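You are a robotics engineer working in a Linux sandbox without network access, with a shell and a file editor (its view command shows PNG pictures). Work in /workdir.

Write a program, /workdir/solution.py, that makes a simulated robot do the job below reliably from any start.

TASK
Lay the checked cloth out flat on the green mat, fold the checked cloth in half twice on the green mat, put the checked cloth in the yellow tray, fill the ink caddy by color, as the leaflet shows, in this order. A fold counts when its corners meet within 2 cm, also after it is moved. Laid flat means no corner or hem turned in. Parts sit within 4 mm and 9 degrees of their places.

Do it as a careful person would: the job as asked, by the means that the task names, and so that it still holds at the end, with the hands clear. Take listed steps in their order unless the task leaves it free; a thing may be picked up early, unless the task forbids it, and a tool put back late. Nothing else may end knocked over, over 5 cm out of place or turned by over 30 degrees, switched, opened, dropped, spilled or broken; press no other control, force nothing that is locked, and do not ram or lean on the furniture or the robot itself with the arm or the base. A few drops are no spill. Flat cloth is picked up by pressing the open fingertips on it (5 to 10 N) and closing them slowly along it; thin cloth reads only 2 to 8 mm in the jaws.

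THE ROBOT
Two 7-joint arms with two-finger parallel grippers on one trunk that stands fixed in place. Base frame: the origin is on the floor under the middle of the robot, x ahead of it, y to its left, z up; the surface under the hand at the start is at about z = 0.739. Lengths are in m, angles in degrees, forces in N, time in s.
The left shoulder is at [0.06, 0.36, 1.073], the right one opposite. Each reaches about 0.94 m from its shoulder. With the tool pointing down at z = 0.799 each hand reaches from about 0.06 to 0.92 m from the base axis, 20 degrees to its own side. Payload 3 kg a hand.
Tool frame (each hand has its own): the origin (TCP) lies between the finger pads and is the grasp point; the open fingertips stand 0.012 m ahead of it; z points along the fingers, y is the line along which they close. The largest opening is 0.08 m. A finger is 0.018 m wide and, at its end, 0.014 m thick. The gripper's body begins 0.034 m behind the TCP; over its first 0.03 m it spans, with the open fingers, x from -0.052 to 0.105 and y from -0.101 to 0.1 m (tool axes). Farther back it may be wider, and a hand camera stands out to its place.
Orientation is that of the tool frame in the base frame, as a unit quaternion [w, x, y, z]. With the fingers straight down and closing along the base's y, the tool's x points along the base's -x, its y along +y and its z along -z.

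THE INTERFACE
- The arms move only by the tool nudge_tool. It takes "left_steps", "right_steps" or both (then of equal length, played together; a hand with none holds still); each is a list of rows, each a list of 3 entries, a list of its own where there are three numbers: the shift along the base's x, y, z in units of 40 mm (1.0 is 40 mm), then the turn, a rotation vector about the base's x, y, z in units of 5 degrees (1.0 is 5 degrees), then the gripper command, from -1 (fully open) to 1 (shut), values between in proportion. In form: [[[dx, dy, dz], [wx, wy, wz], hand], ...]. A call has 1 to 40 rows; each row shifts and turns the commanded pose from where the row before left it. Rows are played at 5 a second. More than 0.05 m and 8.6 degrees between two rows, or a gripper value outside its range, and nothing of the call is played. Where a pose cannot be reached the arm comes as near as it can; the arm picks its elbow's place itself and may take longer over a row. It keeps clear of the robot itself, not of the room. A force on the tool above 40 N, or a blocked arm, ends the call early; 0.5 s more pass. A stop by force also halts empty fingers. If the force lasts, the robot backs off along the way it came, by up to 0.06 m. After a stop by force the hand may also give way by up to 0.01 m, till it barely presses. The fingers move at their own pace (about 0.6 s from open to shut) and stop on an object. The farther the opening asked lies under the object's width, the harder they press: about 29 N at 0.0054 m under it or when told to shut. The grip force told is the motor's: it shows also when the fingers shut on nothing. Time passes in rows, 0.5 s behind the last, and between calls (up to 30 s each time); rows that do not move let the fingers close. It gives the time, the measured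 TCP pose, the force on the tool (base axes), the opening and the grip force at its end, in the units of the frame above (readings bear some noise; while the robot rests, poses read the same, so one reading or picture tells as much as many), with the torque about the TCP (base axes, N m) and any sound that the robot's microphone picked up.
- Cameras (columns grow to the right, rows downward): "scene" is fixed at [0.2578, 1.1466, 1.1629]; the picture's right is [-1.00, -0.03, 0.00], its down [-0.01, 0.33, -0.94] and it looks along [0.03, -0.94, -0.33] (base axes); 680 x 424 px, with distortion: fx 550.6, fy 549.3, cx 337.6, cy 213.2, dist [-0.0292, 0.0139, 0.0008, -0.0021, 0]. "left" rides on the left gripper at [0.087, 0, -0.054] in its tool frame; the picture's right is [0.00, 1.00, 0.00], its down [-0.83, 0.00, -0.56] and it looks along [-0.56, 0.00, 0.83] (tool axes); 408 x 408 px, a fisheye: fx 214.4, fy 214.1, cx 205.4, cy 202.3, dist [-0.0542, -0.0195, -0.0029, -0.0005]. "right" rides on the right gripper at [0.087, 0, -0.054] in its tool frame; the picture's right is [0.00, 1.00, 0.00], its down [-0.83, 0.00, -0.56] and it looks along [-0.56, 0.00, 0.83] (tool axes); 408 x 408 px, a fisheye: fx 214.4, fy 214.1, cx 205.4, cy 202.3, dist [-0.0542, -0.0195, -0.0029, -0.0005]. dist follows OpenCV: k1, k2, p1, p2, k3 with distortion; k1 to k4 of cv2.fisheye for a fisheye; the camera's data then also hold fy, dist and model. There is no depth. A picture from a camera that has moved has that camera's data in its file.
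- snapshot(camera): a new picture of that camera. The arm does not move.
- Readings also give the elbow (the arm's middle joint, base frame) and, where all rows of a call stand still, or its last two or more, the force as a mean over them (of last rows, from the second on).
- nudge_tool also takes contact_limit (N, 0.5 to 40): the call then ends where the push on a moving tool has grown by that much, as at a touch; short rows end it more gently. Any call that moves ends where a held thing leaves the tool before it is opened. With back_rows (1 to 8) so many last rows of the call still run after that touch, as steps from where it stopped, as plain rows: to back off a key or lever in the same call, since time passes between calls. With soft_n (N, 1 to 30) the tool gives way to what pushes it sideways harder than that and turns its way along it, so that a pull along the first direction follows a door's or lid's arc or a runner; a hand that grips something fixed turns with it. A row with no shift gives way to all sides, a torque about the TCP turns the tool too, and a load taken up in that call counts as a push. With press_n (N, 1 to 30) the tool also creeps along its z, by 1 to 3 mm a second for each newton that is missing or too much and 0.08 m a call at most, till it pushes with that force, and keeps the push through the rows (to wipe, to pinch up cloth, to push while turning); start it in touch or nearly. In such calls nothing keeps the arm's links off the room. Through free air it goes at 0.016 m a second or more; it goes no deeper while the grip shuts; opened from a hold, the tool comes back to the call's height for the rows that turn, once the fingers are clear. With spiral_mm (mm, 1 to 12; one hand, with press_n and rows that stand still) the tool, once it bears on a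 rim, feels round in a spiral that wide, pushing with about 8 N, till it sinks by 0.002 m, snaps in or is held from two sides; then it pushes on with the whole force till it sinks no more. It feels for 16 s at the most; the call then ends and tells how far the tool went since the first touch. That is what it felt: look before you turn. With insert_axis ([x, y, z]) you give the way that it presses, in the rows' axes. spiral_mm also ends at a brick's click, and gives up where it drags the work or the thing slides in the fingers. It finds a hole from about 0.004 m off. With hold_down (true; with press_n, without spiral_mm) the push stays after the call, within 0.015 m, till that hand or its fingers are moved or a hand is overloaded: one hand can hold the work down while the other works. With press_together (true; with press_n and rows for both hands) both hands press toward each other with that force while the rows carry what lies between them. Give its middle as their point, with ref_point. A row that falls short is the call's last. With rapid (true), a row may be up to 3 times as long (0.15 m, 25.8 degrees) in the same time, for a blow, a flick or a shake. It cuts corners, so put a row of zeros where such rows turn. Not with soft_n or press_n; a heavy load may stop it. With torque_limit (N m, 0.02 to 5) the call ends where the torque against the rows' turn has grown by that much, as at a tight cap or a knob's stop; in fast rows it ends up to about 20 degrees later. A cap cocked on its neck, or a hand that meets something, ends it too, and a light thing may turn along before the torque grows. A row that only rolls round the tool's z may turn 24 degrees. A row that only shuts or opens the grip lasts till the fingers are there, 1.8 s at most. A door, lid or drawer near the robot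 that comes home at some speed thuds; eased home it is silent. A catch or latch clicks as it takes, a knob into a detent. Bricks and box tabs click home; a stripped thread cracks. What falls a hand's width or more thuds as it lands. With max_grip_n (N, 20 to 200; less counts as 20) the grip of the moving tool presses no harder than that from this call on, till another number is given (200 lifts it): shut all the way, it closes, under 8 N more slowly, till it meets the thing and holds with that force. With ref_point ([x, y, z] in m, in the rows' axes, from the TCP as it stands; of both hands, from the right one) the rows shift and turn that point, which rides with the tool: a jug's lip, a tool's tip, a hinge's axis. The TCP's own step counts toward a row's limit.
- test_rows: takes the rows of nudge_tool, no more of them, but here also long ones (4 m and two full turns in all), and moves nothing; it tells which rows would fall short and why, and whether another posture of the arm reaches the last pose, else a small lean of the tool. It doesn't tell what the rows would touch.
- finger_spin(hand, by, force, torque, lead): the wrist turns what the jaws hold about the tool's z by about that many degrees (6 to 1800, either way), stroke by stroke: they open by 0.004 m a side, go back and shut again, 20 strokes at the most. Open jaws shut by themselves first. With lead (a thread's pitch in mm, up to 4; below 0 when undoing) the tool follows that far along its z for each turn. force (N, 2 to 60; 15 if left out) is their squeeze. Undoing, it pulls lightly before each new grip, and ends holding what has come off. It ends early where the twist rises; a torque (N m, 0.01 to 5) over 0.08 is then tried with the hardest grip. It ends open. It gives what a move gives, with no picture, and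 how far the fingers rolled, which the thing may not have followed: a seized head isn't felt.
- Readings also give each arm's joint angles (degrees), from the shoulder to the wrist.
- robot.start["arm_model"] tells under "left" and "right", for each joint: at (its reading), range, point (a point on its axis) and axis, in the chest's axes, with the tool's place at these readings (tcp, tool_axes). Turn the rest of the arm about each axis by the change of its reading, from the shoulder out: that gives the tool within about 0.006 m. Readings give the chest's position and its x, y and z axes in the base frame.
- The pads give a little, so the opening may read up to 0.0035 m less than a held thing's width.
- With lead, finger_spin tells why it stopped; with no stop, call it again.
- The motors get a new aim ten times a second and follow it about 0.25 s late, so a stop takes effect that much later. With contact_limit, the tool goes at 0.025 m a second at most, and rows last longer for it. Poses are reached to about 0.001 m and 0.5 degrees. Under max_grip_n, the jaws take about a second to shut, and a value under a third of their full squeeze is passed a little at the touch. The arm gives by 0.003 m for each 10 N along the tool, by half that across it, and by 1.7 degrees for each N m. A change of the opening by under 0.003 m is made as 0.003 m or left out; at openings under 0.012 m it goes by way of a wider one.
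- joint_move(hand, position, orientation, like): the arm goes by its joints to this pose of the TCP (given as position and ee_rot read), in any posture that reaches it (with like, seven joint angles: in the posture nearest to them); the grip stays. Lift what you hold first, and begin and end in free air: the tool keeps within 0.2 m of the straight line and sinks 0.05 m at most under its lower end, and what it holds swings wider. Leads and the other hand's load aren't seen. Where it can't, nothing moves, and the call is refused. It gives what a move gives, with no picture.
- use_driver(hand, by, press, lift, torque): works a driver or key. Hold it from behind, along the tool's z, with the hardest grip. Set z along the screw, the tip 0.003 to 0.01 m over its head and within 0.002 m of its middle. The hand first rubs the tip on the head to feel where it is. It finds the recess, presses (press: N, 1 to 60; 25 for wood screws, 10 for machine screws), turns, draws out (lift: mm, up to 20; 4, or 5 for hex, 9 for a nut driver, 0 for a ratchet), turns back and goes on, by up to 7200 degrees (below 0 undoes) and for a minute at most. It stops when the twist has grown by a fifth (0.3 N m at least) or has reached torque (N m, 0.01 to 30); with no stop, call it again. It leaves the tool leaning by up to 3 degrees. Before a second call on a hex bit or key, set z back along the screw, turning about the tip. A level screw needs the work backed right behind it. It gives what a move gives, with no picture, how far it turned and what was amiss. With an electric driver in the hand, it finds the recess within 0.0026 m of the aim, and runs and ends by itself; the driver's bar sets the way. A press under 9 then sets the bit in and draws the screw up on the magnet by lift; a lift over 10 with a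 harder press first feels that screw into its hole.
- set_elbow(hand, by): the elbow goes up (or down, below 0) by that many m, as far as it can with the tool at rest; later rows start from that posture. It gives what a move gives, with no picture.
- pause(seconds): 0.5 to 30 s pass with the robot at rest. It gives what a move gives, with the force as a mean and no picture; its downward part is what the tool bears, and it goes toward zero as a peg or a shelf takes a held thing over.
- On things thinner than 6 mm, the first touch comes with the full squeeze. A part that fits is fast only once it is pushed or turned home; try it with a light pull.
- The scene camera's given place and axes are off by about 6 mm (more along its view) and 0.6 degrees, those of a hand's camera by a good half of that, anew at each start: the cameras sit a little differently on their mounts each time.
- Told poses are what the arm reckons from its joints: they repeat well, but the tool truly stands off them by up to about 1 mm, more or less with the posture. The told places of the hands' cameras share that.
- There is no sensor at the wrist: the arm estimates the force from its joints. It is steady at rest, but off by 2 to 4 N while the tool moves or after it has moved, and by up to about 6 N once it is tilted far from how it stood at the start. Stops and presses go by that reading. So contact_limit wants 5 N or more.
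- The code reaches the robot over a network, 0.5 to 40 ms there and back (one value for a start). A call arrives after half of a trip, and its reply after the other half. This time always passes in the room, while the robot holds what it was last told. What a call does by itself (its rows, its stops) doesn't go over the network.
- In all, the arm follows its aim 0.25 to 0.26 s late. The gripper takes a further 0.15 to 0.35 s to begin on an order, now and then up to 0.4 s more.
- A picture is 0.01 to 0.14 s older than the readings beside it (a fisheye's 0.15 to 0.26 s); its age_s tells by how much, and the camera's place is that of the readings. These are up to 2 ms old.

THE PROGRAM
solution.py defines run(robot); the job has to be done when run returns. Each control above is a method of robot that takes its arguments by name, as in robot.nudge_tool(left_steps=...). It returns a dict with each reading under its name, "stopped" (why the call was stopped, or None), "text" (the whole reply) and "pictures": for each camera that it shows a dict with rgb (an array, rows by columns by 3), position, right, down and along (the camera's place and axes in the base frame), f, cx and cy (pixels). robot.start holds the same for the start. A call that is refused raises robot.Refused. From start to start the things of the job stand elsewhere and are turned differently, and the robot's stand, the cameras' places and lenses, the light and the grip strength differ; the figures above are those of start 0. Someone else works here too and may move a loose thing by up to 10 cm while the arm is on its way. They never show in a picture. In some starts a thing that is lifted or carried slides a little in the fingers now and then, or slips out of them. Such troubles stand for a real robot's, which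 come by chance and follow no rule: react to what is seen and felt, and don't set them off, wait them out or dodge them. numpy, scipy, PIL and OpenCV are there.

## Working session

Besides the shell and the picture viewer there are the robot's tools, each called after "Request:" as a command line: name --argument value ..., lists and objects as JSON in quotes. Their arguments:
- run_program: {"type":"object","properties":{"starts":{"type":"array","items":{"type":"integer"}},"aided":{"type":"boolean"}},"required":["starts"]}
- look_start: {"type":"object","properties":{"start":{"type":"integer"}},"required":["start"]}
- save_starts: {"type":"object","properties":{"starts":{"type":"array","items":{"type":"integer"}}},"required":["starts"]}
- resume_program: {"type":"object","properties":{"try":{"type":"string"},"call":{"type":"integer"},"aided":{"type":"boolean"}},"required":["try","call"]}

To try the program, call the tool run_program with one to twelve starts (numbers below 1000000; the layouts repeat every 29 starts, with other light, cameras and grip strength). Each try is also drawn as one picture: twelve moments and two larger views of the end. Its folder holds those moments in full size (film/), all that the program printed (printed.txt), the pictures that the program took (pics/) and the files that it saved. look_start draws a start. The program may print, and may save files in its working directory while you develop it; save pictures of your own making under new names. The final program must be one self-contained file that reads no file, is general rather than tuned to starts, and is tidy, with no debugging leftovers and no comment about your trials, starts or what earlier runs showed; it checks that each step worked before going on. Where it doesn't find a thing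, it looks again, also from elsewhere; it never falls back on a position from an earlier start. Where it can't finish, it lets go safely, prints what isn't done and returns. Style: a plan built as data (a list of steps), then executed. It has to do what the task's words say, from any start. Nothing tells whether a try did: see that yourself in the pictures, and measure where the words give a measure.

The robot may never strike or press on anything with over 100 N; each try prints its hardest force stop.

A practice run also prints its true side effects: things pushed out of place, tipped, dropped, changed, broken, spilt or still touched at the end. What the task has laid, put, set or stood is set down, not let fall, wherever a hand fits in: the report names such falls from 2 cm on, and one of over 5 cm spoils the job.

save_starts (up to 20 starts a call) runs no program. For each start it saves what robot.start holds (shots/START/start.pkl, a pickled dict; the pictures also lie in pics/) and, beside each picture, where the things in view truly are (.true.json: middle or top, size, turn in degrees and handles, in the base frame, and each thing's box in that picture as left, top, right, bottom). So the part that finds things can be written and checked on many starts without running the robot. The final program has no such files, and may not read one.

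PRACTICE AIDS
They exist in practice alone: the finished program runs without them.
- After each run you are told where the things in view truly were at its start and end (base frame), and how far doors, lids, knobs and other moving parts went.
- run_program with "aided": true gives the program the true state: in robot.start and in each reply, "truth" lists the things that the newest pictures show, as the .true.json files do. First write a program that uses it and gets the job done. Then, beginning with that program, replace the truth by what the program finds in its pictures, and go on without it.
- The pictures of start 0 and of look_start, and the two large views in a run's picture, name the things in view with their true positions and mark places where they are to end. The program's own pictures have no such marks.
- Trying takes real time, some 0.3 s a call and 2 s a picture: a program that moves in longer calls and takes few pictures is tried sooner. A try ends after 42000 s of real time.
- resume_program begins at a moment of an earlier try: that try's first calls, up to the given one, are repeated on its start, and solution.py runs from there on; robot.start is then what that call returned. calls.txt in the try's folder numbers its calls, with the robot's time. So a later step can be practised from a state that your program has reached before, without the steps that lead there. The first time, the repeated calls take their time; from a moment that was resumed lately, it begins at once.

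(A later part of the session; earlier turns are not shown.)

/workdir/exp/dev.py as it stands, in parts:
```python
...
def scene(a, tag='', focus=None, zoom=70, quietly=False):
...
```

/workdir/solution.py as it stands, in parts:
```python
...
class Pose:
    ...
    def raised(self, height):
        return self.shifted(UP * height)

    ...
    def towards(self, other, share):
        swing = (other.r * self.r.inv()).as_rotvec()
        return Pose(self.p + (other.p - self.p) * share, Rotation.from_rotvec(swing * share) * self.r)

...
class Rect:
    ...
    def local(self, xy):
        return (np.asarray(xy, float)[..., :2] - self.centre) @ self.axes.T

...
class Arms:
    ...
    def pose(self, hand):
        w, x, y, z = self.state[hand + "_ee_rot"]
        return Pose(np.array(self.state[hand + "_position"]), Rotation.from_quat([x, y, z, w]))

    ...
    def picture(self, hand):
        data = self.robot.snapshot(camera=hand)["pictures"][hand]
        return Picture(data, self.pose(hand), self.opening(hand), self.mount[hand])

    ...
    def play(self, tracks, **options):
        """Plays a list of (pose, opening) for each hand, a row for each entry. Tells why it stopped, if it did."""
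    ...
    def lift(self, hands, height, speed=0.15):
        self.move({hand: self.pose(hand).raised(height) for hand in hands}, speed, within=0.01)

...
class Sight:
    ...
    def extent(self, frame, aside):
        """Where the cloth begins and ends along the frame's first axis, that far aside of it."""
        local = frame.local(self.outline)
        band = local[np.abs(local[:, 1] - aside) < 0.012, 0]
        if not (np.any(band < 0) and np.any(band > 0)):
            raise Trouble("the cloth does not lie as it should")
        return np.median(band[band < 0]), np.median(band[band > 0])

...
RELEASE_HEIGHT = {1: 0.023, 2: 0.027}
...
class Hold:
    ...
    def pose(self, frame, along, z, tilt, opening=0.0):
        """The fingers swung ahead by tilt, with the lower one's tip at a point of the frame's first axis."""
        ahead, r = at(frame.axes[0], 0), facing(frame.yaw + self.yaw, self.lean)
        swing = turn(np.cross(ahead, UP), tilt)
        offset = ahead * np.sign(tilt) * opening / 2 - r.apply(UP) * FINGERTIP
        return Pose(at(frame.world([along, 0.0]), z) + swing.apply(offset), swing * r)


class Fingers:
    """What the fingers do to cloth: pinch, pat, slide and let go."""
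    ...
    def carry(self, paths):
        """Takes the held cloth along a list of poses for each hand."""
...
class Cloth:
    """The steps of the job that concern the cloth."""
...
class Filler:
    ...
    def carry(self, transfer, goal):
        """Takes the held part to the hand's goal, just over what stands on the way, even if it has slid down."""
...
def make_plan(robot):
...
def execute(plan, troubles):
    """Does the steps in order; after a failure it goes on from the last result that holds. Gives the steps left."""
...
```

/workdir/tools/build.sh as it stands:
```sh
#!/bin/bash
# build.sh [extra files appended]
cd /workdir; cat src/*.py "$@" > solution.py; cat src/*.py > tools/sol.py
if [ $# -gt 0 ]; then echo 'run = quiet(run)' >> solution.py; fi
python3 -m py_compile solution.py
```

View /workdir/v/a.png

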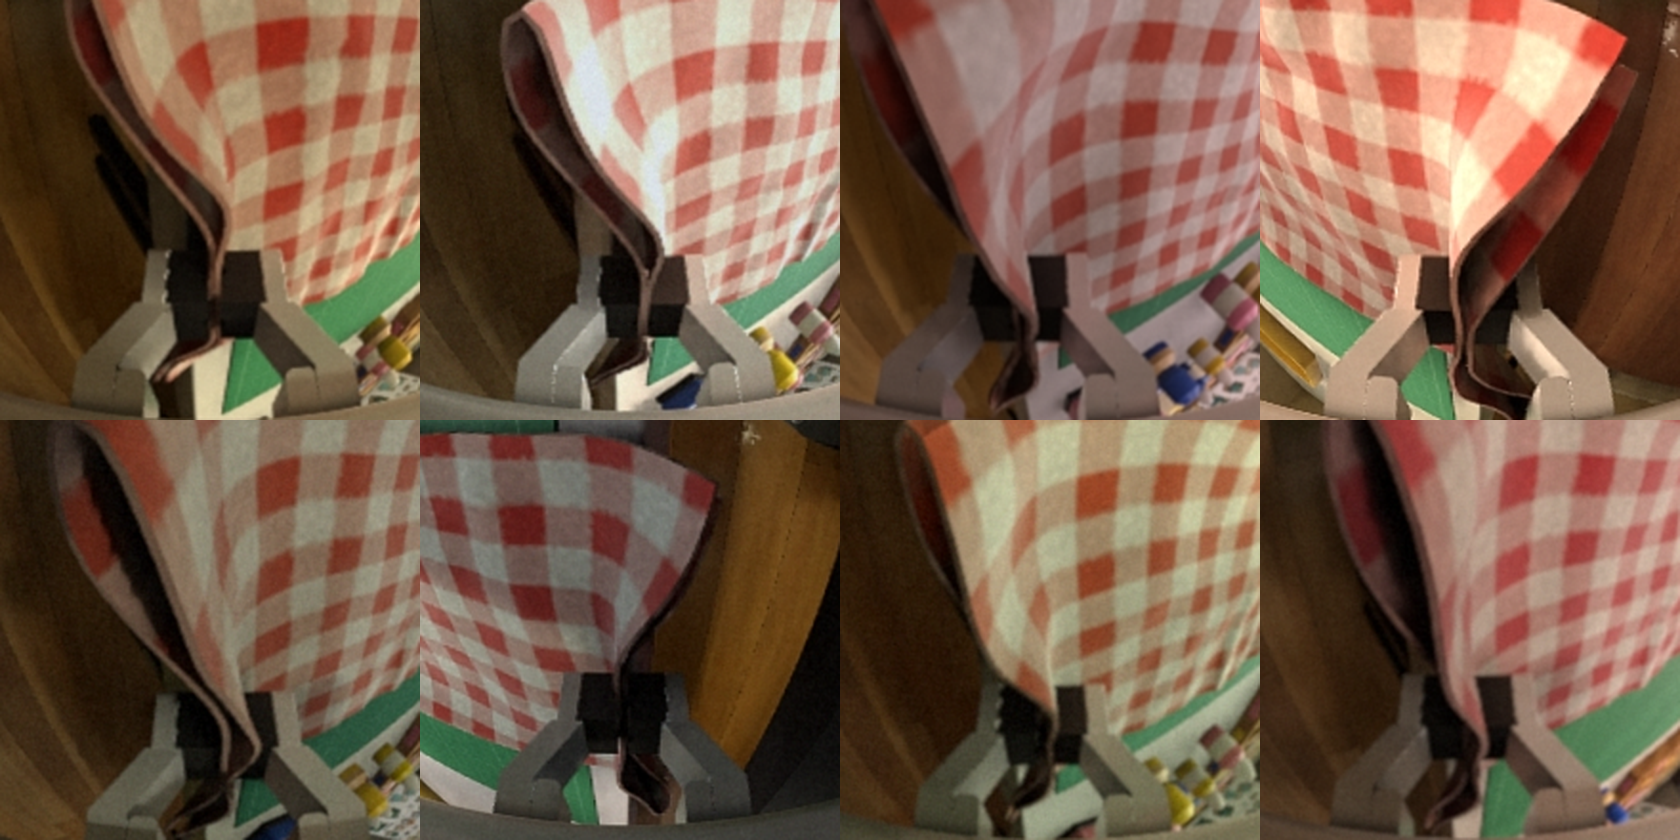

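```bash
cd /workdir && cat > exp/e91.py <<'EOF'
INFO={}
def _lay(self, lays, layers):
    arms, t, z = self.arms, self.table, self.table.mat_z + RELEASE_HEIGHT[layers]
    ends = {hold.hand: hold.pose(goal, 0.0, z, tilt) for hold, goal, tilt in lays}
    hold, goal, tilt = lays[0]
    def note(tag):
        scene(arms, tag, quietly=True); c = TRUTH['checked cloth']
        pickle.dump(dict(INFO, c=dict(c), goal=(goal.centre, goal.yaw), tilt=tilt, hand=hold.hand, hold=(hold.yaw,hold.lean), n=_N[0], opening=arms.opening(hold.hand), mat_z=t.mat_z), open(tag + '.pkl', 'wb'))
    note('taken')
    self.carry({hand: [arms.pose(hand).towards(end, share).raised(0.09 * np.sin(np.pi * share))
                       for share in np.sin(np.linspace(0.1, np.pi / 2, 28)) ** 2] for hand, end in ends.items()})
    note('pre'); arms.picture(hold.hand)
    arms.play({hand: [(end, 0.012)] * 4 for hand, end in ends.items()})
    note('pre2'); arms.picture(hold.hand)
    arms.play({hold.hand: [(hold.pose(goal, opening, z, tilt, opening), opening)
                           for opening in np.linspace(0.012, 0.06, 11).repeat(2)] for hold, goal, tilt in lays})
    arms.lift([hold.hand for hold, _, _ in lays], 0.05)
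    note('post'); arms.picture(hold.hand)
Fingers.lay_over = _lay
_oe = Cloth.over_edge
def _o(self, sight, end, *a):
    INFO['ext'] = {y: sight.extent(self.folded, y) for y in (-0.055, -0.03, -0.005, 0.03, 0.055)}
    INFO['strip'] = (self.folded.centre, self.folded.size, self.folded.yaw); INFO['c0'] = dict(TRUTH['checked cloth'])
    e = _oe(self, sight, end, *a); INFO['end'] = (e.centre, e.yaw); INFO['c1'] = dict(TRUTH['checked cloth']); INFO['edge'] = self.table.edge - self.table.mat.local(e.centre)[0]
    return e
Cloth.over_edge = _o
_to = Fingers.take_overhang
def _k(self, *a):
    INFO['bite'] = b = _to(self, *a); return b
Fingers.take_overhang = _k
def run(robot):
    execute(make_plan(robot)[:4], (Trouble, robot.Refused))
EOF
diff <(head -c $(cat src/*.py | wc -c) runs/177_start400/solution.py) <(cat src/*.py) && tail -c +$(cat src/*.py | wc -c) runs/177_start400/solution.py | wc -c; wc -c exp/dev.py exp/devc.py exp/devp.py exp/e47.py exp/e90.py; cat exp/devc.py exp/e47.py
```

```text
10612
 6731 exp/dev.py
 2242 exp/devc.py
 2048 exp/devp.py
  187 exp/e47.py
 1434 exp/e90.py
12642 total
PRESS=8
_ch=Cloth.choose_hold
def _c(self,*a):
    r=_ch(self,*a);log('   hold',r[0].hand,r[0].yaw,r[0].lean,'%.2f'%r[1],r[2]);return r
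Cloth.choose_hold=_c
_to=Fingers.take_overhang
def _t(self,hold,*a):
    try: return _to(self,hold,*a)
    finally: self.arms.picture(hold.hand);log('   tilt %.0f'%np.degrees(np.arccos(-self.arms.pose(hold.hand).r.apply(UP)[2])))
Fingers.take_overhang=_t
def rep(a,tag):
    scene(a,tag,quietly=True);log('%.0f'%a.state['clock'],'c%d'%_CALLS[0],'#%d'%_N[0],tag,fold_report(),'top %.0f'%(1000*(TRUTH['checked cloth']['top_z']-a.tab.mat_z)))
def d_press(t,f,xy,yaw,force,rows=10,opening=0.0,floor=None,to=None,hands=HANDS):
    a=t.arms; floor=t.mat_z if floor is None else floor
    hand,rs=t.stance([xy]+([to] if to is not None else []),[yaw],hands); r=rs[0]
    t.make_room(hand,xy)
    p={hand:on_tips(xy,floor,r)}
    f.hover(p,opening);f.land(p)
    s=a.pose(hand); d=at(to-xy,0) if to is not None else np.zeros(3)
    a.play({hand:[(Pose(s.p+d*k,r),opening) for k in np.r_[0,np.linspace(0,1,rows)]]},press_n=force,insert_axis=[0,0,-1])
    rep(a,'  down')
    a.lift([hand],0.04)
class _S:
    def smooth(self, start, end, floor, hands=HANDS):
        """Smooths the cloth from start to end, in strokes of one finger while the other holds it down."""
        ahead, length = unit(end - start), np.linalg.norm(end - start) - FINGER_THICKNESS
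        strokes = int(np.ceil(length / FULL_OPENING))
        stride = length / strokes
        spots = [start + ahead * (FINGER_THICKNESS / 2 + stride * k) for k in range(strokes)]
        hand, rs = self.table.stance([xy + ahead * stride / 4 for xy in spots], [angle_of(ahead) + 90], hands)
        self.table.make_room(hand, min(start, end, key=lambda xy: SIDE[hand] * xy[1]))
        for xy, r in zip(spots, rs):
            pose = {hand: on_tips(xy, floor, r)}
            self.hover(pose, 0.002, 0.09 if xy is spots[0] else 0.0)
            self.land(pose)
            self.arms.play({hand: [(self.arms.pose(hand).shifted(at(ahead, 0) * opening / 2), opening)
                                   for opening in np.linspace(0.01, stride, 9)]}, press_n=PRESS, insert_axis=[0, 0, -1])
            self.arms.lift([hand], self.HOVER)

Fingers.smooth=_S.smooth
_print=print
def print(*a,**k):
    if 'file' in k: return _print(*a,**k)
    log('>>',*a)
    if not a[0].startswith('Done'): _print(*a)
for _n in ('fold_again','stow'): watch(Cloth,_n)
```

```bash
cd /workdir && tools/build.sh exp/dev.py exp/devc.py exp/e47.py exp/e91.py
```

```text
(no output)
```

Request:
run_program --starts '[417,418,423,400,403,406,407,408,411,402,415,401]' --aided true

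```text
start 417: the program ran to its end; ended at 219 s after 1096 calls; force stops 0; side effects: none; picture: runs/178_start417/film.png
truly, at the start (base frame, m): checked cloth middle [0.451, 0.392, 0.727], its own corners [[0.341, 0.535, 0.66], [0.342, 0.234, 0.686], [0.607, 0.255, 0.735], [0.579, 0.556, 0.733]], 90% lying open; green mat top [0.561, 0.062, 0.734], turned -90.0 degrees; yellow tray top [0.708, 0.434, 0.736], turned -95.0 degrees; pink ink cube middle [0.409, -0.253, 0.742], turned -110.0 degrees; pink dauber middle [0.539, -0.321, 0.758], turned -89.0 degrees; pink ink refill middle [0.546, -0.223, 0.762], turned -165.0 degrees; yellow ink cube middle [0.428, -0.386, 0.742], turned -45.0 degrees; yellow dauber middle [0.524, -0.156, 0.759], turned 158.0 degrees; yellow ink refill middle [0.519, -0.278, 0.762], turned -167.0 degrees; blue ink cube middle [0.468, -0.154, 0.744], turned -49.0 degrees; blue dauber middle [0.49, -0.22, 0.758], turned -7.0 degrees; blue ink refill middle [0.426, -0.324, 0.762], turned 34.0 degrees; oak ink caddy middle [0.658, -0.263, 0.743], turned -90.0 degrees; yellow tray middle [0.708, 0.434, 0.746], turned -95.0 degrees; ink caddy leaflet middle [0.903, 0.0, 0.865], turned -94.0 degrees
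truly, at the end (base frame, m): checked cloth middle [0.482, 0.07, 0.735], its own corners [[0.639, 0.0, 0.735], [0.341, -0.005, 0.725], [0.347, -0.012, 0.733], [0.631, 0.007, 0.737]], 52% lying open; green mat top [0.561, 0.062, 0.734], turned -90.0 degrees; yellow tray top [0.708, 0.434, 0.736], turned -95.0 degrees; pink ink cube middle [0.409, -0.253, 0.742], turned -110.0 degrees; pink dauber middle [0.539, -0.321, 0.758], turned -89.0 degrees; pink ink refill middle [0.546, -0.223, 0.762], turned -165.0 degrees; yellow ink cube middle [0.428, -0.386, 0.742], turned -45.0 degrees; yellow dauber middle [0.524, -0.156, 0.759], turned 158.0 degrees; yellow ink refill middle [0.519, -0.278, 0.762], turned -167.0 degrees; blue ink cube middle [0.468, -0.154, 0.744], turned -49.0 degrees; blue dauber middle [0.49, -0.22, 0.758], turned -7.0 degrees; blue ink refill middle [0.426, -0.324, 0.762], turned 34.0 degrees; ink caddy leaflet middle [0.903, 0.0, 0.865], turned -94.0 degrees; oak ink caddy middle [0.658, -0.263, 0.743], turned -90.0 degrees; yellow tray middle [0.708, 0.434, 0.746], turned -95.0 degrees
CRASH RecursionError('maximum recursion depth exceeded') [('_open_core', 3677), ('__init__', 150), ('_open', 777), ('__init__', 387)]

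start 418: the program ran to its end; ended at 238 s after 1097 calls; force stops 0; side effects: none; picture: runs/178_start418/film.png
truly, at the start (base frame, m): checked cloth middle [0.441, 0.434, 0.738], its own corners [[0.344, 0.607, 0.689], [0.335, 0.307, 0.666], [0.561, 0.266, 0.747], [0.599, 0.566, 0.745]], 85% lying open; green mat top [0.54, 0.103, 0.746], turned -93.0 degrees; yellow tray top [0.745, 0.434, 0.748], turned -125.0 degrees; pink ink cube middle [0.365, -0.214, 0.755], turned -97.0 degrees; pink dauber middle [0.48, -0.213, 0.77], turned -18.0 degrees; pink ink refill middle [0.495, -0.146, 0.774], turned 96.0 degrees; yellow ink cube middle [0.341, -0.272, 0.755], turned -107.0 degrees; yellow dauber middle [0.435, -0.129, 0.77], turned -92.0 degrees; yellow ink refill middle [0.409, -0.271, 0.774], turned 94.0 degrees; blue ink cube middle [0.375, -0.139, 0.755], turned 29.0 degrees; blue dauber middle [0.415, -0.317, 0.77], turned 17.0 degrees; blue ink refill middle [0.471, -0.263, 0.774], turned -155.0 degrees; oak ink caddy middle [0.622, -0.226, 0.755], turned -93.0 degrees; ink caddy leaflet middle [0.878, 0.007, 0.877], turned -106.0 degrees; yellow tray middle [0.745, 0.434, 0.758], turned -125.0 degrees
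truly, at the end (base frame, m): checked cloth middle [0.46, 0.052, 0.747], its own corners [[0.612, -0.027, 0.747], [0.314, -0.015, 0.737], [0.316, -0.018, 0.74], [0.607, -0.019, 0.749]], 52% lying open; green mat top [0.54, 0.103, 0.746], turned -93.0 degrees; yellow tray top [0.745, 0.434, 0.748], turned -125.0 degrees; pink ink cube middle [0.365, -0.214, 0.755], turned -97.0 degrees; pink dauber middle [0.48, -0.213, 0.77], turned -18.0 degrees; pink ink refill middle [0.495, -0.146, 0.774], turned 96.0 degrees; yellow ink cube middle [0.341, -0.272, 0.755], turned -107.0 degrees; yellow dauber middle [0.435, -0.129, 0.77], turned -92.0 degrees; yellow ink refill middle [0.409, -0.271, 0.774], turned 94.0 degrees; blue ink cube middle [0.375, -0.139, 0.755], turned 29.0 degrees; blue dauber middle [0.415, -0.317, 0.77], turned 17.0 degrees; blue ink refill middle [0.471, -0.263, 0.774], turned -155.0 degrees; oak ink caddy middle [0.622, -0.226, 0.755], turned -93.0 degrees; ink caddy leaflet middle [0.878, 0.007, 0.877], turned -106.0 degrees
CRASH RecursionError('maximum recursion depth exceeded') [('_open_core', 3677), ('__init__', 150), ('_open', 777), ('__init__', 387)]

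start 423: the program ran to its end; ended at 238 s after 1107 calls; force stops 0; side effects: none; picture: runs/178_start423/film.png
truly, at the start (base frame, m): checked cloth middle [0.431, 0.513, 0.731], its own corners [[0.336, 0.67, 0.669], [0.327, 0.375, 0.664], [0.568, 0.362, 0.741], [0.575, 0.66, 0.738]], 85% lying open; green mat top [0.549, 0.167, 0.739], turned -89.0 degrees; yellow tray top [0.678, 0.545, 0.741], turned -98.0 degrees; pink ink cube middle [0.389, -0.11, 0.748], turned -92.0 degrees; pink dauber middle [0.464, -0.246, 0.763], turned -101.0 degrees; pink ink refill middle [0.484, -0.053, 0.767], turned 138.0 degrees; yellow ink cube middle [0.397, -0.203, 0.748], turned -113.0 degrees; yellow dauber middle [0.534, -0.082, 0.763], turned 20.0 degrees; yellow ink refill middle [0.521, -0.184, 0.767], turned -3.0 degrees; blue ink cube middle [0.463, -0.174, 0.748], turned 164.0 degrees; blue dauber middle [0.446, -0.112, 0.763], turned 83.0 degrees; blue ink refill middle [0.518, -0.238, 0.767], turned 103.0 degrees; oak ink caddy middle [0.65, -0.157, 0.748], turned -89.0 degrees; yellow tray middle [0.678, 0.545, 0.751], turned -98.0 degrees; ink caddy leaflet middle [0.881, -0.029, 0.87], turned -95.0 degrees; folded blue baby t-shirt middle [0.538, 0.761, 0.766]
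truly, at the end (base frame, m): checked cloth middle [0.474, 0.078, 0.741], its own corners [[0.631, 0.003, 0.74], [0.329, 0.002, 0.732], [0.328, 0.008, 0.733], [0.627, 0.014, 0.742]], 52% lying open; green mat top [0.549, 0.167, 0.739], turned -89.0 degrees; yellow tray top [0.678, 0.545, 0.741], turned -98.0 degrees; pink ink cube middle [0.389, -0.11, 0.748], turned -92.0 degrees; pink dauber middle [0.464, -0.246, 0.763], turned -101.0 degrees; pink ink refill middle [0.484, -0.053, 0.767], turned 138.0 degrees; yellow ink cube middle [0.397, -0.203, 0.748], turned -113.0 degrees; yellow dauber middle [0.534, -0.082, 0.763], turned 20.0 degrees; yellow ink refill middle [0.521, -0.184, 0.767], turned -3.0 degrees; blue ink cube middle [0.463, -0.174, 0.748], turned 164.0 degrees; blue dauber middle [0.446, -0.112, 0.763], turned 83.0 degrees; blue ink refill middle [0.518, -0.238, 0.767], turned 103.0 degrees; oak ink caddy middle [0.65, -0.157, 0.748], turned -89.0 degrees; ink caddy leaflet middle [0.881, -0.029, 0.87], turned -95.0 degrees
CRASH RecursionError('maximum recursion depth exceeded') [('_open_core', 3677), ('__init__', 150), ('_open', 777), ('__init__', 387)]

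start 400: the program ran to its end; ended at 295 s after 1123 calls; force stops 0; side effects: none; picture: runs/178_start400/film.png
truly, at the start (base frame, m): checked cloth middle [0.569, 0.365, 0.735], its own corners [[0.473, 0.538, 0.688], [0.459, 0.238, 0.665], [0.692, 0.203, 0.744], [0.729, 0.493, 0.74]], 84% lying open; green mat top [0.659, 0.003, 0.741], turned -94.0 degrees; yellow tray top [0.811, 0.342, 0.743], turned -112.0 degrees; pink ink cube middle [0.482, -0.318, 0.75], turned -151.0 degrees; pink dauber middle [0.555, -0.312, 0.765], turned -165.0 degrees; pink ink refill middle [0.604, -0.219, 0.769], turned -169.0 degrees; yellow ink cube middle [0.606, -0.39, 0.75], turned 59.0 degrees; yellow dauber middle [0.571, -0.264, 0.765], turned -89.0 degrees; yellow ink refill middle [0.615, -0.311, 0.769], turned -88.0 degrees; blue ink cube middle [0.485, -0.254, 0.75], turned -158.0 degrees; blue dauber middle [0.452, -0.39, 0.765], turned 48.0 degrees; blue ink refill middle [0.532, -0.364, 0.769], turned 153.0 degrees; oak ink caddy middle [0.735, -0.327, 0.75], turned -94.0 degrees
truly, at the end (base frame, m): checked cloth middle [0.576, -0.049, 0.742], its own corners [[0.729, -0.129, 0.742], [0.43, -0.113, 0.732], [0.432, -0.118, 0.735], [0.723, -0.123, 0.744]], 52% lying open; green mat top [0.659, 0.003, 0.741], turned -94.0 degrees; yellow tray top [0.811, 0.342, 0.743], turned -112.0 degrees; pink ink cube middle [0.482, -0.318, 0.75], turned -151.0 degrees; pink dauber middle [0.555, -0.312, 0.765], turned -165.0 degrees; pink ink refill middle [0.604, -0.219, 0.769], turned -169.0 degrees; yellow ink cube middle [0.606, -0.39, 0.75], turned 59.0 degrees; yellow dauber middle [0.571, -0.264, 0.765], turned -89.0 degrees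; yellow ink refill middle [0.615, -0.311, 0.769], turned -88.0 degrees; blue ink cube middle [0.485, -0.254, 0.75], turned -158.0 degrees; blue dauber middle [0.452, -0.39, 0.765], turned 48.0 degrees; blue ink refill middle [0.532, -0.364, 0.769], turned 153.0 degrees; oak ink caddy middle [0.735, -0.327, 0.75], turned -94.0 degrees; ink caddy leaflet middle [0.99, -0.126, 0.872], turned -104.0 degrees; folded blue baby t-shirt middle [0.692, 0.597, 0.768]; folded blue baby t-shirt middle [0.686, 0.591, 0.749]
CRASH RecursionError('maximum recursion depth exceeded') [('_open_core', 3677), ('__init__', 150), ('_open', 777), ('__init__', 387)]

start 403: the program ran to its end; ended at 266 s after 1111 calls; force stops 0; side effects: none; picture: runs/178_start403/film.png
truly, at the start (base frame, m): checked cloth middle [0.393, 0.458, 0.737], its own corners [[0.274, 0.605, 0.68], [0.306, 0.305, 0.676], [0.548, 0.322, 0.747], [0.519, 0.623, 0.745]], 85% lying open; green mat top [0.545, 0.117, 0.746], turned -84.0 degrees; yellow tray top [0.726, 0.465, 0.748], turned -116.0 degrees; pink ink cube middle [0.457, -0.342, 0.754], turned -34.0 degrees; pink dauber middle [0.512, -0.288, 0.77], turned -55.0 degrees; pink ink refill middle [0.548, -0.207, 0.774], turned -167.0 degrees; yellow ink cube middle [0.426, -0.268, 0.754], turned -28.0 degrees; yellow dauber middle [0.499, -0.142, 0.77], turned -63.0 degrees; yellow ink refill middle [0.551, -0.151, 0.774], turned 86.0 degrees; blue ink cube middle [0.422, -0.158, 0.754], turned 155.0 degrees; blue dauber middle [0.508, -0.227, 0.77], turned -87.0 degrees; blue ink refill middle [0.566, -0.264, 0.774], turned 89.0 degrees; oak ink caddy middle [0.677, -0.196, 0.755], turned -84.0 degrees; yellow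 tray middle [0.726, 0.465, 0.758], turned -116.0 degrees
truly, at the end (base frame, m): checked cloth middle [0.47, 0.086, 0.747], its own corners [[0.634, 0.031, 0.747], [0.335, -0.003, 0.737], [0.337, -0.005, 0.74], [0.629, 0.038, 0.748]], 52% lying open; green mat top [0.545, 0.117, 0.746], turned -84.0 degrees; yellow tray top [0.726, 0.465, 0.748], turned -116.0 degrees; pink ink cube middle [0.457, -0.342, 0.754], turned -34.0 degrees; pink dauber middle [0.512, -0.288, 0.77], turned -55.0 degrees; pink ink refill middle [0.548, -0.207, 0.774], turned -167.0 degrees; yellow ink cube middle [0.426, -0.268, 0.754], turned -28.0 degrees; yellow dauber middle [0.499, -0.142, 0.77], turned -63.0 degrees; yellow ink refill middle [0.551, -0.151, 0.774], turned 86.0 degrees; blue ink cube middle [0.422, -0.158, 0.754], turned 155.0 degrees; blue dauber middle [0.508, -0.227, 0.77], turned -87.0 degrees; blue ink refill middle [0.566, -0.264, 0.774], turned 89.0 degrees; oak ink caddy middle [0.677, -0.196, 0.755], turned -84.0 degrees; ink caddy leaflet middle [0.917, 0.018, 0.876], turned -92.0 degrees; yellow tray middle [0.726, 0.465, 0.758], turned -116.0 degrees
CRASH RecursionError('maximum recursion depth exceeded') [('_open_core', 3677), ('__init__', 150), ('_open', 777), ('__init__', 387)]

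start 406: the program ran to its end; ended at 263 s after 1106 calls; force stops 0; side effects: none; picture: runs/178_start406/film.png
truly, at the start (base frame, m): checked cloth middle [0.328, 0.424, 0.734], its own corners [[0.221, 0.569, 0.667], [0.217, 0.268, 0.691], [0.48, 0.283, 0.742], [0.459, 0.585, 0.74]], 89% lying open; green mat top [0.433, 0.11, 0.741], turned -91.0 degrees; yellow tray top [0.581, 0.479, 0.743], turned -79.0 degrees; pink ink cube middle [0.265, -0.217, 0.75], turned -97.0 degrees; pink dauber middle [0.362, -0.264, 0.765], turned -29.0 degrees; pink ink refill middle [0.402, -0.15, 0.769], turned -87.0 degrees; yellow ink cube middle [0.3, -0.275, 0.75], turned 171.0 degrees; yellow dauber middle [0.316, -0.115, 0.765], turned -15.0 degrees; yellow ink refill middle [0.414, -0.245, 0.769], turned -78.0 degrees; blue ink cube middle [0.259, -0.155, 0.75], turned 32.0 degrees; blue dauber middle [0.318, -0.182, 0.765], turned -92.0 degrees; blue ink refill middle [0.356, -0.317, 0.769], turned -41.0 degrees; yellow tray middle [0.581, 0.479, 0.753], turned -79.0 degrees; oak ink caddy middle [0.526, -0.216, 0.75], turned -91.0 degrees; ink caddy leaflet middle [0.772, -0.036, 0.872], turned -104.0 degrees; folded blue baby t-shirt middle [0.438, 0.704, 0.768]
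truly, at the end (base frame, m): checked cloth middle [0.355, 0.114, 0.742], its own corners [[0.508, 0.036, 0.742], [0.209, 0.044, 0.73], [0.211, 0.042, 0.734], [0.506, 0.046, 0.744]], 52% lying open; green mat top [0.433, 0.11, 0.741], turned -91.0 degrees; yellow tray top [0.581, 0.479, 0.743], turned -79.0 degrees; pink ink cube middle [0.265, -0.217, 0.75], turned -97.0 degrees; pink dauber middle [0.362, -0.264, 0.765], turned -29.0 degrees; pink ink refill middle [0.402, -0.15, 0.769], turned -87.0 degrees; yellow ink cube middle [0.3, -0.275, 0.75], turned 171.0 degrees; yellow dauber middle [0.316, -0.115, 0.765], turned -15.0 degrees; yellow ink refill middle [0.414, -0.245, 0.769], turned -78.0 degrees; blue ink cube middle [0.259, -0.155, 0.75], turned 32.0 degrees; blue dauber middle [0.318, -0.182, 0.765], turned -92.0 degrees; blue ink refill middle [0.356, -0.317, 0.769], turned -41.0 degrees; oak ink caddy middle [0.526, -0.216, 0.75], turned -91.0 degrees; ink caddy leaflet middle [0.772, -0.036, 0.872], turned -104.0 degrees; yellow tray middle [0.581, 0.479, 0.753], turned -79.0 degrees
CRASH RecursionError('maximum recursion depth exceeded') [('_open_core', 3677), ('__init__', 150), ('_open', 777), ('__init__', 387)]

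start 407: the program ran to its end; ended at 205 s after 1097 calls; force stops 0; side effects: none; picture: runs/178_start407/film.png
truly, at the start (base frame, m): checked cloth middle [0.368, 0.483, 0.728], its own corners [[0.255, 0.632, 0.669], [0.271, 0.331, 0.674], [0.52, 0.344, 0.736], [0.498, 0.645, 0.734]], 88% lying open; green mat top [0.493, 0.154, 0.735], turned -87.0 degrees; yellow tray top [0.636, 0.489, 0.737], turned -98.0 degrees; pink ink cube middle [0.346, -0.169, 0.744], turned 147.0 degrees; pink dauber middle [0.404, -0.158, 0.759], turned 121.0 degrees; pink ink refill middle [0.467, -0.12, 0.763], turned -83.0 degrees; yellow ink cube middle [0.329, -0.251, 0.744], turned -7.0 degrees; yellow dauber middle [0.39, -0.102, 0.759], turned -155.0 degrees; yellow ink refill middle [0.459, -0.168, 0.763], turned -171.0 degrees; blue ink cube middle [0.455, -0.219, 0.744], turned 49.0 degrees; blue dauber middle [0.397, -0.262, 0.759], turned -72.0 degrees; blue ink refill middle [0.464, -0.279, 0.763], turned -136.0 degrees; oak ink caddy middle [0.605, -0.166, 0.744], turned -87.0 degrees; yellow tray middle [0.636, 0.489, 0.747], turned -98.0 degrees; ink caddy leaflet middle [0.83, 0.009, 0.866], turned -85.0 degrees; folded blue baby t-shirt middle [0.462, 0.747, 0.762]
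truly, at the end (base frame, m): checked cloth middle [0.423, 0.065, 0.737], its own corners [[0.582, -0.003, 0.736], [0.281, -0.016, 0.728], [0.282, -0.015, 0.731], [0.579, 0.008, 0.738]], 53% lying open; green mat top [0.493, 0.154, 0.735], turned -87.0 degrees; yellow tray top [0.636, 0.489, 0.737], turned -98.0 degrees; pink ink cube middle [0.346, -0.169, 0.744], turned 147.0 degrees; pink dauber middle [0.404, -0.158, 0.759], turned 121.0 degrees; pink ink refill middle [0.467, -0.12, 0.763], turned -83.0 degrees; yellow ink cube middle [0.329, -0.251, 0.744], turned -7.0 degrees; yellow dauber middle [0.39, -0.102, 0.759], turned -155.0 degrees; yellow ink refill middle [0.459, -0.168, 0.763], turned -171.0 degrees; blue ink cube middle [0.455, -0.219, 0.744], turned 49.0 degrees; blue dauber middle [0.397, -0.262, 0.759], turned -72.0 degrees; blue ink refill middle [0.464, -0.279, 0.763], turned -136.0 degrees; oak ink caddy middle [0.605, -0.166, 0.744], turned -87.0 degrees; ink caddy leaflet middle [0.83, 0.009, 0.866], turned -85.0 degrees; blue album page middle [0.667, -0.559, 0.738], turned -88.0 degrees
CRASH RecursionError('maximum recursion depth exceeded') [('_open_core', 3677), ('__init__', 150), ('_open', 777), ('__init__', 387)]

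start 408: the program ran to its end; ended at 236 s after 1101 calls; force stops 0; side effects: none; picture: runs/178_start408/film.png
truly, at the start (base frame, m): checked cloth middle [0.51, 0.307, 0.736], its own corners [[0.386, 0.465, 0.695], [0.42, 0.168, 0.667], [0.654, 0.159, 0.744], [0.639, 0.458, 0.761]], 86% lying open; green mat top [0.653, 0.005, 0.743], turned -84.0 degrees; yellow tray top [0.749, 0.385, 0.745], turned -82.0 degrees; pink ink cube middle [0.603, -0.451, 0.751], turned 2.0 degrees; pink dauber middle [0.613, -0.398, 0.767], turned -86.0 degrees; pink ink refill middle [0.542, -0.25, 0.771], turned 33.0 degrees; yellow ink cube middle [0.527, -0.401, 0.751], turned -85.0 degrees; yellow dauber middle [0.556, -0.332, 0.767], turned 116.0 degrees; yellow ink refill middle [0.657, -0.344, 0.771], turned 4.0 degrees; blue ink cube middle [0.61, -0.257, 0.751], turned 98.0 degrees; blue dauber middle [0.659, -0.257, 0.767], turned -86.0 degrees; blue ink refill middle [0.683, -0.408, 0.771], turned -60.0 degrees; oak ink caddy middle [0.786, -0.307, 0.752], turned -84.0 degrees; yellow tray middle [0.749, 0.385, 0.755], turned -82.0 degrees
truly, at the end (base frame, m): checked cloth middle [0.564, 0.089, 0.745], its own corners [[0.728, 0.034, 0.744], [0.429, 0.0, 0.734], [0.427, 0.003, 0.736], [0.724, 0.043, 0.746]], 52% lying open; green mat top [0.653, 0.005, 0.743], turned -84.0 degrees; yellow tray top [0.749, 0.385, 0.745], turned -82.0 degrees; pink ink cube middle [0.603, -0.451, 0.751], turned 2.0 degrees; pink dauber middle [0.613, -0.398, 0.767], turned -86.0 degrees; pink ink refill middle [0.542, -0.25, 0.771], turned 33.0 degrees; yellow ink cube middle [0.527, -0.401, 0.751], turned -85.0 degrees; yellow dauber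 middle [0.556, -0.332, 0.767], turned 116.0 degrees; yellow ink refill middle [0.657, -0.344, 0.771], turned 4.0 degrees; blue ink cube middle [0.61, -0.257, 0.751], turned 98.0 degrees; blue dauber middle [0.659, -0.257, 0.767], turned -86.0 degrees; blue ink refill middle [0.683, -0.408, 0.771], turned -60.0 degrees; ink caddy leaflet middle [0.969, 0.035, 0.873], turned -89.0 degrees; yellow tray middle [0.749, 0.385, 0.755], turned -82.0 degrees
CRASH RecursionError('maximum recursion depth exceeded') [('_open_core', 3677), ('__init__', 150), ('_open', 777), ('__init__', 387)]

start 411: the program ran to its end; ended at 252 s after 1100 calls; force stops 0; side effects: none; picture: runs/178_start411/film.png
truly, at the start (base frame, m): checked cloth middle [0.365, 0.325, 0.732], its own corners [[0.281, 0.491, 0.668], [0.256, 0.192, 0.665], [0.488, 0.16, 0.743], [0.519, 0.461, 0.741]], 83% lying open; green mat top [0.449, -0.013, 0.742], turned -96.0 degrees; yellow tray top [0.659, 0.288, 0.744], turned -105.0 degrees; pink ink cube middle [0.335, -0.282, 0.75], turned 35.0 degrees; pink dauber middle [0.379, -0.371, 0.766], turned 0.0 degrees; pink ink refill middle [0.405, -0.255, 0.77], turned 51.0 degrees; yellow ink cube middle [0.23, -0.397, 0.75], turned 109.0 degrees; yellow dauber middle [0.276, -0.313, 0.766], turned -92.0 degrees; yellow ink refill middle [0.304, -0.402, 0.77], turned 77.0 degrees; blue ink cube middle [0.276, -0.242, 0.75], turned -88.0 degrees; blue dauber middle [0.33, -0.349, 0.766], turned 88.0 degrees; blue ink refill middle [0.223, -0.264, 0.77], turned -114.0 degrees; ink caddy leaflet middle [0.771, -0.235, 0.873], turned -90.0 degrees; oak ink caddy middle [0.512, -0.346, 0.751], turned -96.0 degrees; yellow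 tray middle [0.659, 0.288, 0.754], turned -105.0 degrees
truly, at the end (base frame, m): checked cloth middle [0.374, -0.002, 0.744], its own corners [[0.519, -0.095, 0.743], [0.22, -0.058, 0.734], [0.222, -0.058, 0.736], [0.518, -0.086, 0.745]], 54% lying open; green mat top [0.449, -0.013, 0.742], turned -96.0 degrees; yellow tray top [0.659, 0.288, 0.744], turned -105.0 degrees; pink ink cube middle [0.335, -0.282, 0.75], turned 35.0 degrees; pink dauber middle [0.379, -0.371, 0.766], turned 0.0 degrees; pink ink refill middle [0.405, -0.255, 0.77], turned 51.0 degrees; yellow ink cube middle [0.23, -0.397, 0.75], turned 109.0 degrees; yellow dauber middle [0.276, -0.313, 0.766], turned -92.0 degrees; yellow ink refill middle [0.304, -0.402, 0.77], turned 77.0 degrees; blue ink cube middle [0.276, -0.242, 0.75], turned -88.0 degrees; blue dauber middle [0.33, -0.349, 0.766], turned 88.0 degrees; blue ink refill middle [0.223, -0.264, 0.77], turned -114.0 degrees; folded blue baby t-shirt middle [0.506, 0.579, 0.769]; folded blue baby t-shirt middle [0.499, 0.573, 0.749]; oak ink caddy middle [0.512, -0.346, 0.751], turned -96.0 degrees; ink caddy leaflet middle [0.771, -0.235, 0.873], turned -90.0 degrees
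CRASH RecursionError('maximum recursion depth exceeded') [('_open_core', 3677), ('__init__', 150), ('_open', 777), ('__init__', 387)]

start 402: the program ran to its end; ended at 251 s after 1112 calls; force stops 0; side effects: none; picture: runs/178_start402/film.png
truly, at the start (base frame, m): checked cloth middle [0.455, 0.471, 0.741], its own corners [[0.359, 0.631, 0.682], [0.341, 0.33, 0.685], [0.593, 0.323, 0.746], [0.602, 0.613, 0.754]], 81% lying open; green mat top [0.544, 0.116, 0.745], turned -93.0 degrees; yellow tray top [0.68, 0.477, 0.747], turned -96.0 degrees; pink ink cube middle [0.466, -0.245, 0.754], turned 39.0 degrees; pink dauber middle [0.475, -0.304, 0.769], turned 162.0 degrees; pink ink refill middle [0.508, -0.152, 0.773], turned -44.0 degrees; yellow ink cube middle [0.407, -0.191, 0.754], turned -12.0 degrees; yellow dauber middle [0.457, -0.104, 0.769], turned -129.0 degrees; yellow ink refill middle [0.461, -0.165, 0.773], turned -160.0 degrees; blue ink cube middle [0.38, -0.128, 0.754], turned 27.0 degrees; blue dauber middle [0.381, -0.25, 0.769], turned 158.0 degrees; blue ink refill middle [0.578, -0.114, 0.767], turned -75.0 degrees; oak ink caddy middle [0.621, -0.214, 0.754], turned -93.0 degrees; ink caddy leaflet middle [0.833, -0.09, 0.876], turned -97.0 degrees; yellow tray middle [0.68, 0.477, 0.757], turned -96.0 degrees
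truly, at the end (base frame, m): checked cloth middle [0.463, 0.067, 0.746], its own corners [[0.615, -0.015, 0.746], [0.316, 0.001, 0.737], [0.318, -0.002, 0.74], [0.609, -0.005, 0.748]], 52% lying open; green mat top [0.544, 0.116, 0.745], turned -93.0 degrees; yellow tray top [0.68, 0.477, 0.747], turned -96.0 degrees; pink ink cube middle [0.466, -0.245, 0.754], turned 39.0 degrees; pink dauber middle [0.475, -0.304, 0.769], turned 162.0 degrees; pink ink refill middle [0.508, -0.152, 0.773], turned -44.0 degrees; yellow ink cube middle [0.407, -0.191, 0.754], turned -12.0 degrees; yellow dauber middle [0.457, -0.104, 0.769], turned -129.0 degrees; yellow ink refill middle [0.461, -0.165, 0.773], turned -160.0 degrees; blue ink cube middle [0.38, -0.128, 0.754], turned 27.0 degrees; blue dauber middle [0.381, -0.25, 0.769], turned 158.0 degrees; blue ink refill middle [0.578, -0.114, 0.767], turned -75.0 degrees; oak ink caddy middle [0.621, -0.214, 0.754], turned -93.0 degrees; ink caddy leaflet middle [0.833, -0.09, 0.876], turned -97.0 degrees
CRASH RecursionError('maximum recursion depth exceeded') [('_open_core', 3677), ('__init__', 150), ('_open', 777), ('__init__', 387)]

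start 415: the program ran to its end; ended at 231 s after 1095 calls; force stops 0; side effects: none; picture: runs/178_start415/film.png
truly, at the start (base frame, m): checked cloth middle [0.47, 0.434, 0.748], its own corners [[0.359, 0.582, 0.684], [0.361, 0.284, 0.698], [0.622, 0.301, 0.751], [0.596, 0.592, 0.78]], 84% lying open; green mat top [0.583, 0.126, 0.75], turned -89.0 degrees; yellow tray top [0.675, 0.472, 0.752], turned -92.0 degrees; pink ink cube middle [0.425, -0.186, 0.758], turned -110.0 degrees; pink dauber middle [0.496, -0.255, 0.774], turned -93.0 degrees; pink ink refill middle [0.486, -0.195, 0.778], turned -4.0 degrees; yellow ink cube middle [0.438, -0.265, 0.758], turned 161.0 degrees; yellow dauber middle [0.559, -0.132, 0.774], turned -91.0 degrees; yellow ink refill middle [0.503, -0.094, 0.778], turned 106.0 degrees; blue ink cube middle [0.435, -0.12, 0.758], turned 167.0 degrees; blue dauber middle [0.567, -0.188, 0.774], turned 41.0 degrees; blue ink refill middle [0.551, -0.246, 0.778], turned -86.0 degrees; oak ink caddy middle [0.683, -0.198, 0.759], turned -89.0 degrees; yellow tray middle [0.675, 0.472, 0.762], turned -92.0 degrees; folded blue baby t-shirt middle [0.573, 0.72, 0.776]; folded blue baby t-shirt middle [0.567, 0.714, 0.757]
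truly, at the end (base frame, m): checked cloth middle [0.504, 0.128, 0.751], its own corners [[0.661, 0.058, 0.751], [0.363, 0.053, 0.741], [0.364, 0.048, 0.744], [0.656, 0.066, 0.752]], 52% lying open; green mat top [0.583, 0.126, 0.75], turned -89.0 degrees; yellow tray top [0.675, 0.472, 0.752], turned -92.0 degrees; pink ink cube middle [0.425, -0.186, 0.758], turned -110.0 degrees; pink dauber middle [0.496, -0.255, 0.774], turned -93.0 degrees; pink ink refill middle [0.486, -0.195, 0.778], turned -4.0 degrees; yellow ink cube middle [0.438, -0.265, 0.758], turned 161.0 degrees; yellow dauber middle [0.559, -0.132, 0.774], turned -91.0 degrees; yellow ink refill middle [0.503, -0.094, 0.778], turned 106.0 degrees; blue ink cube middle [0.435, -0.12, 0.758], turned 167.0 degrees; blue dauber middle [0.567, -0.188, 0.774], turned 41.0 degrees; blue ink refill middle [0.551, -0.246, 0.778], turned -86.0 degrees; ink caddy leaflet middle [0.921, 0.01, 0.88], turned -100.0 degrees; oak ink caddy middle [0.683, -0.198, 0.759], turned -89.0 degrees; yellow tray middle [0.675, 0.472, 0.762], turned -92.0 degrees
CRASH RecursionError('maximum recursion depth exceeded') [('_open_core', 3677), ('__init__', 150), ('_open', 777), ('__init__', 387)]

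start 401: the program ran to its end; ended at 254 s after 1108 calls; force stops 0; side effects: none; picture: runs/178_start401/film.png
truly, at the start (base frame, m): checked cloth middle [0.474, 0.545, 0.732], its own corners [[0.362, 0.702, 0.679], [0.363, 0.402, 0.676], [0.615, 0.395, 0.736], [0.613, 0.676, 0.775]], 86% lying open; green mat top [0.578, 0.161, 0.737], turned -90.0 degrees; yellow tray top [0.745, 0.515, 0.739], turned -67.0 degrees; pink ink cube middle [0.438, -0.167, 0.745], turned 47.0 degrees; pink dauber middle [0.504, -0.212, 0.761], turned -37.0 degrees; pink ink refill middle [0.557, -0.242, 0.765], turned -138.0 degrees; yellow ink cube middle [0.428, -0.227, 0.745], turned -90.0 degrees; yellow dauber middle [0.471, -0.086, 0.761], turned -54.0 degrees; yellow ink refill middle [0.442, -0.27, 0.765], turned -177.0 degrees; blue ink cube middle [0.412, -0.095, 0.745], turned 92.0 degrees; blue dauber middle [0.528, -0.151, 0.761], turned 28.0 degrees; blue ink refill middle [0.49, -0.262, 0.765], turned 158.0 degrees; ink caddy leaflet middle [0.892, -0.029, 0.868], turned -94.0 degrees; oak ink caddy middle [0.673, -0.164, 0.746], turned -90.0 degrees; yellow tray middle [0.745, 0.515, 0.749], turned -67.0 degrees
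truly, at the end (base frame, m): checked cloth middle [0.501, 0.105, 0.739], its own corners [[0.656, 0.026, 0.738], [0.355, 0.033, 0.73], [0.354, 0.035, 0.731], [0.654, 0.037, 0.74]], 53% lying open; green mat top [0.578, 0.161, 0.737], turned -90.0 degrees; yellow tray top [0.745, 0.515, 0.739], turned -67.0 degrees; pink ink cube middle [0.438, -0.167, 0.745], turned 47.0 degrees; pink dauber middle [0.504, -0.212, 0.761], turned -37.0 degrees; pink ink refill middle [0.557, -0.242, 0.765], turned -138.0 degrees; yellow ink cube middle [0.428, -0.227, 0.745], turned -90.0 degrees; yellow dauber middle [0.471, -0.086, 0.761], turned -54.0 degrees; yellow ink refill middle [0.442, -0.27, 0.765], turned -177.0 degrees; blue ink cube middle [0.412, -0.095, 0.745], turned 92.0 degrees; blue dauber middle [0.528, -0.151, 0.761], turned 28.0 degrees; blue ink refill middle [0.49, -0.262, 0.765], turned 158.0 degrees; oak ink caddy middle [0.673, -0.164, 0.746], turned -90.0 degrees; ink caddy leaflet middle [0.892, -0.029, 0.868], turned -94.0 degrees
CRASH RecursionError('maximum recursion depth exceeded') [('_open_core', 3677), ('__init__', 150), ('_open', 777), ('__init__', 387)]
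```

```bash
cd /workdir && sed -i 's/\b_to\b/_to91/g; s/\b_oe\b/_oe91/g; s/\b_o\b/_o91/g; s/\b_k\b/_k91/g' exp/e91.py && grep -n "\bINFO\b\|\b_lay\b" exp/dev.py exp/devc.py exp/e47.py src/*.py; tools/build.sh exp/dev.py exp/devc.py exp/e47.py exp/e91.py; du -sh runs/178_* | head -2; df -h /workdir | tail -1; for d in runs/178_start*; do find $d -name 'snap*_t.pkl' -delete; done
```

```text
756M	runs/178_start400
712M	runs/178_start401
/dev/vda        252G   35G   47G  43% /
```

Request:
run_program --starts '[417,408]' --aided true

```text
start 417: the program ran to its end; ended at 217 s after 137 calls; force stops 0; side effects: none; picture: runs/179_start417/film.png
truly, at the start (base frame, m): checked cloth middle [0.451, 0.392, 0.727], its own corners [[0.341, 0.535, 0.66], [0.342, 0.234, 0.686], [0.607, 0.255, 0.735], [0.579, 0.556, 0.733]], 90% lying open; green mat top [0.561, 0.062, 0.734], turned -90.0 degrees; yellow tray top [0.708, 0.434, 0.736], turned -95.0 degrees; pink ink cube middle [0.409, -0.253, 0.742], turned -110.0 degrees; pink dauber middle [0.539, -0.321, 0.758], turned -89.0 degrees; pink ink refill middle [0.546, -0.223, 0.762], turned -165.0 degrees; yellow ink cube middle [0.428, -0.386, 0.742], turned -45.0 degrees; yellow dauber middle [0.524, -0.156, 0.759], turned 158.0 degrees; yellow ink refill middle [0.519, -0.278, 0.762], turned -167.0 degrees; blue ink cube middle [0.468, -0.154, 0.744], turned -49.0 degrees; blue dauber middle [0.49, -0.22, 0.758], turned -7.0 degrees; blue ink refill middle [0.426, -0.324, 0.762], turned 34.0 degrees; oak ink caddy middle [0.658, -0.263, 0.743], turned -90.0 degrees; yellow tray middle [0.708, 0.434, 0.746], turned -95.0 degrees; ink caddy leaflet middle [0.903, 0.0, 0.865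], turned -94.0 degrees
truly, at the end (base frame, m): checked cloth middle [0.553, 0.067, 0.738], its own corners [[0.636, -0.009, 0.735], [0.619, 0.003, 0.741], [0.618, 0.001, 0.738], [0.631, 0.0, 0.737]], 27% lying open; green mat top [0.561, 0.062, 0.734], turned -90.0 degrees; yellow tray top [0.708, 0.434, 0.736], turned -95.0 degrees; pink ink cube middle [0.409, -0.253, 0.742], turned -110.0 degrees; pink dauber middle [0.539, -0.321, 0.758], turned -89.0 degrees; pink ink refill middle [0.546, -0.223, 0.762], turned -165.0 degrees; yellow ink cube middle [0.428, -0.386, 0.742], turned -45.0 degrees; yellow dauber middle [0.524, -0.156, 0.759], turned 158.0 degrees; yellow ink refill middle [0.519, -0.278, 0.762], turned -167.0 degrees; blue ink cube middle [0.468, -0.154, 0.744], turned -49.0 degrees; blue dauber middle [0.49, -0.22, 0.758], turned -7.0 degrees; blue ink refill middle [0.426, -0.324, 0.762], turned 34.0 degrees; ink caddy leaflet middle [0.903, 0.0, 0.865], turned -94.0 degrees; oak ink caddy middle [0.658, -0.263, 0.743], turned -90.0 degrees; yellow tray middle [0.708, 0.434, 0.746], turned -95.0 degrees

start 408: the program ran to its end; ended at 235 s after 142 calls; force stops 0; side effects: none; picture: runs/179_start408/film.png
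truly, at the start (base frame, m): checked cloth middle [0.51, 0.307, 0.736], its own corners [[0.386, 0.465, 0.695], [0.42, 0.168, 0.667], [0.654, 0.159, 0.744], [0.639, 0.458, 0.761]], 86% lying open; green mat top [0.653, 0.005, 0.743], turned -84.0 degrees; yellow tray top [0.749, 0.385, 0.745], turned -82.0 degrees; pink ink cube middle [0.603, -0.451, 0.751], turned 2.0 degrees; pink dauber middle [0.613, -0.398, 0.767], turned -86.0 degrees; pink ink refill middle [0.542, -0.25, 0.771], turned 33.0 degrees; yellow ink cube middle [0.527, -0.401, 0.751], turned -85.0 degrees; yellow dauber middle [0.556, -0.332, 0.767], turned 116.0 degrees; yellow ink refill middle [0.657, -0.344, 0.771], turned 4.0 degrees; blue ink cube middle [0.61, -0.257, 0.751], turned 98.0 degrees; blue dauber middle [0.659, -0.257, 0.767], turned -86.0 degrees; blue ink refill middle [0.683, -0.408, 0.771], turned -60.0 degrees; oak ink caddy middle [0.786, -0.307, 0.752], turned -84.0 degrees; yellow tray middle [0.749, 0.385, 0.755], turned -82.0 degrees
truly, at the end (base frame, m): checked cloth middle [0.646, 0.097, 0.749], its own corners [[0.725, 0.029, 0.744], [0.726, 0.032, 0.751], [0.729, 0.035, 0.75], [0.72, 0.039, 0.745]], 27% lying open; green mat top [0.653, 0.005, 0.743], turned -84.0 degrees; yellow tray top [0.749, 0.385, 0.745], turned -82.0 degrees; pink ink cube middle [0.603, -0.451, 0.751], turned 2.0 degrees; pink dauber middle [0.613, -0.398, 0.767], turned -86.0 degrees; pink ink refill middle [0.542, -0.25, 0.771], turned 33.0 degrees; yellow ink cube middle [0.527, -0.401, 0.751], turned -85.0 degrees; yellow dauber middle [0.556, -0.332, 0.767], turned 116.0 degrees; yellow ink refill middle [0.657, -0.344, 0.771], turned 4.0 degrees; blue ink cube middle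 [0.61, -0.257, 0.751], turned 98.0 degrees; blue dauber middle [0.659, -0.257, 0.767], turned -86.0 degrees; blue ink refill middle [0.683, -0.408, 0.771], turned -60.0 degrees; ink caddy leaflet middle [0.969, 0.035, 0.873], turned -89.0 degrees; yellow tray middle [0.749, 0.385, 0.755], turned -82.0 degrees; oak ink caddy middle [0.786, -0.307, 0.752], turned -84.0 degrees
```

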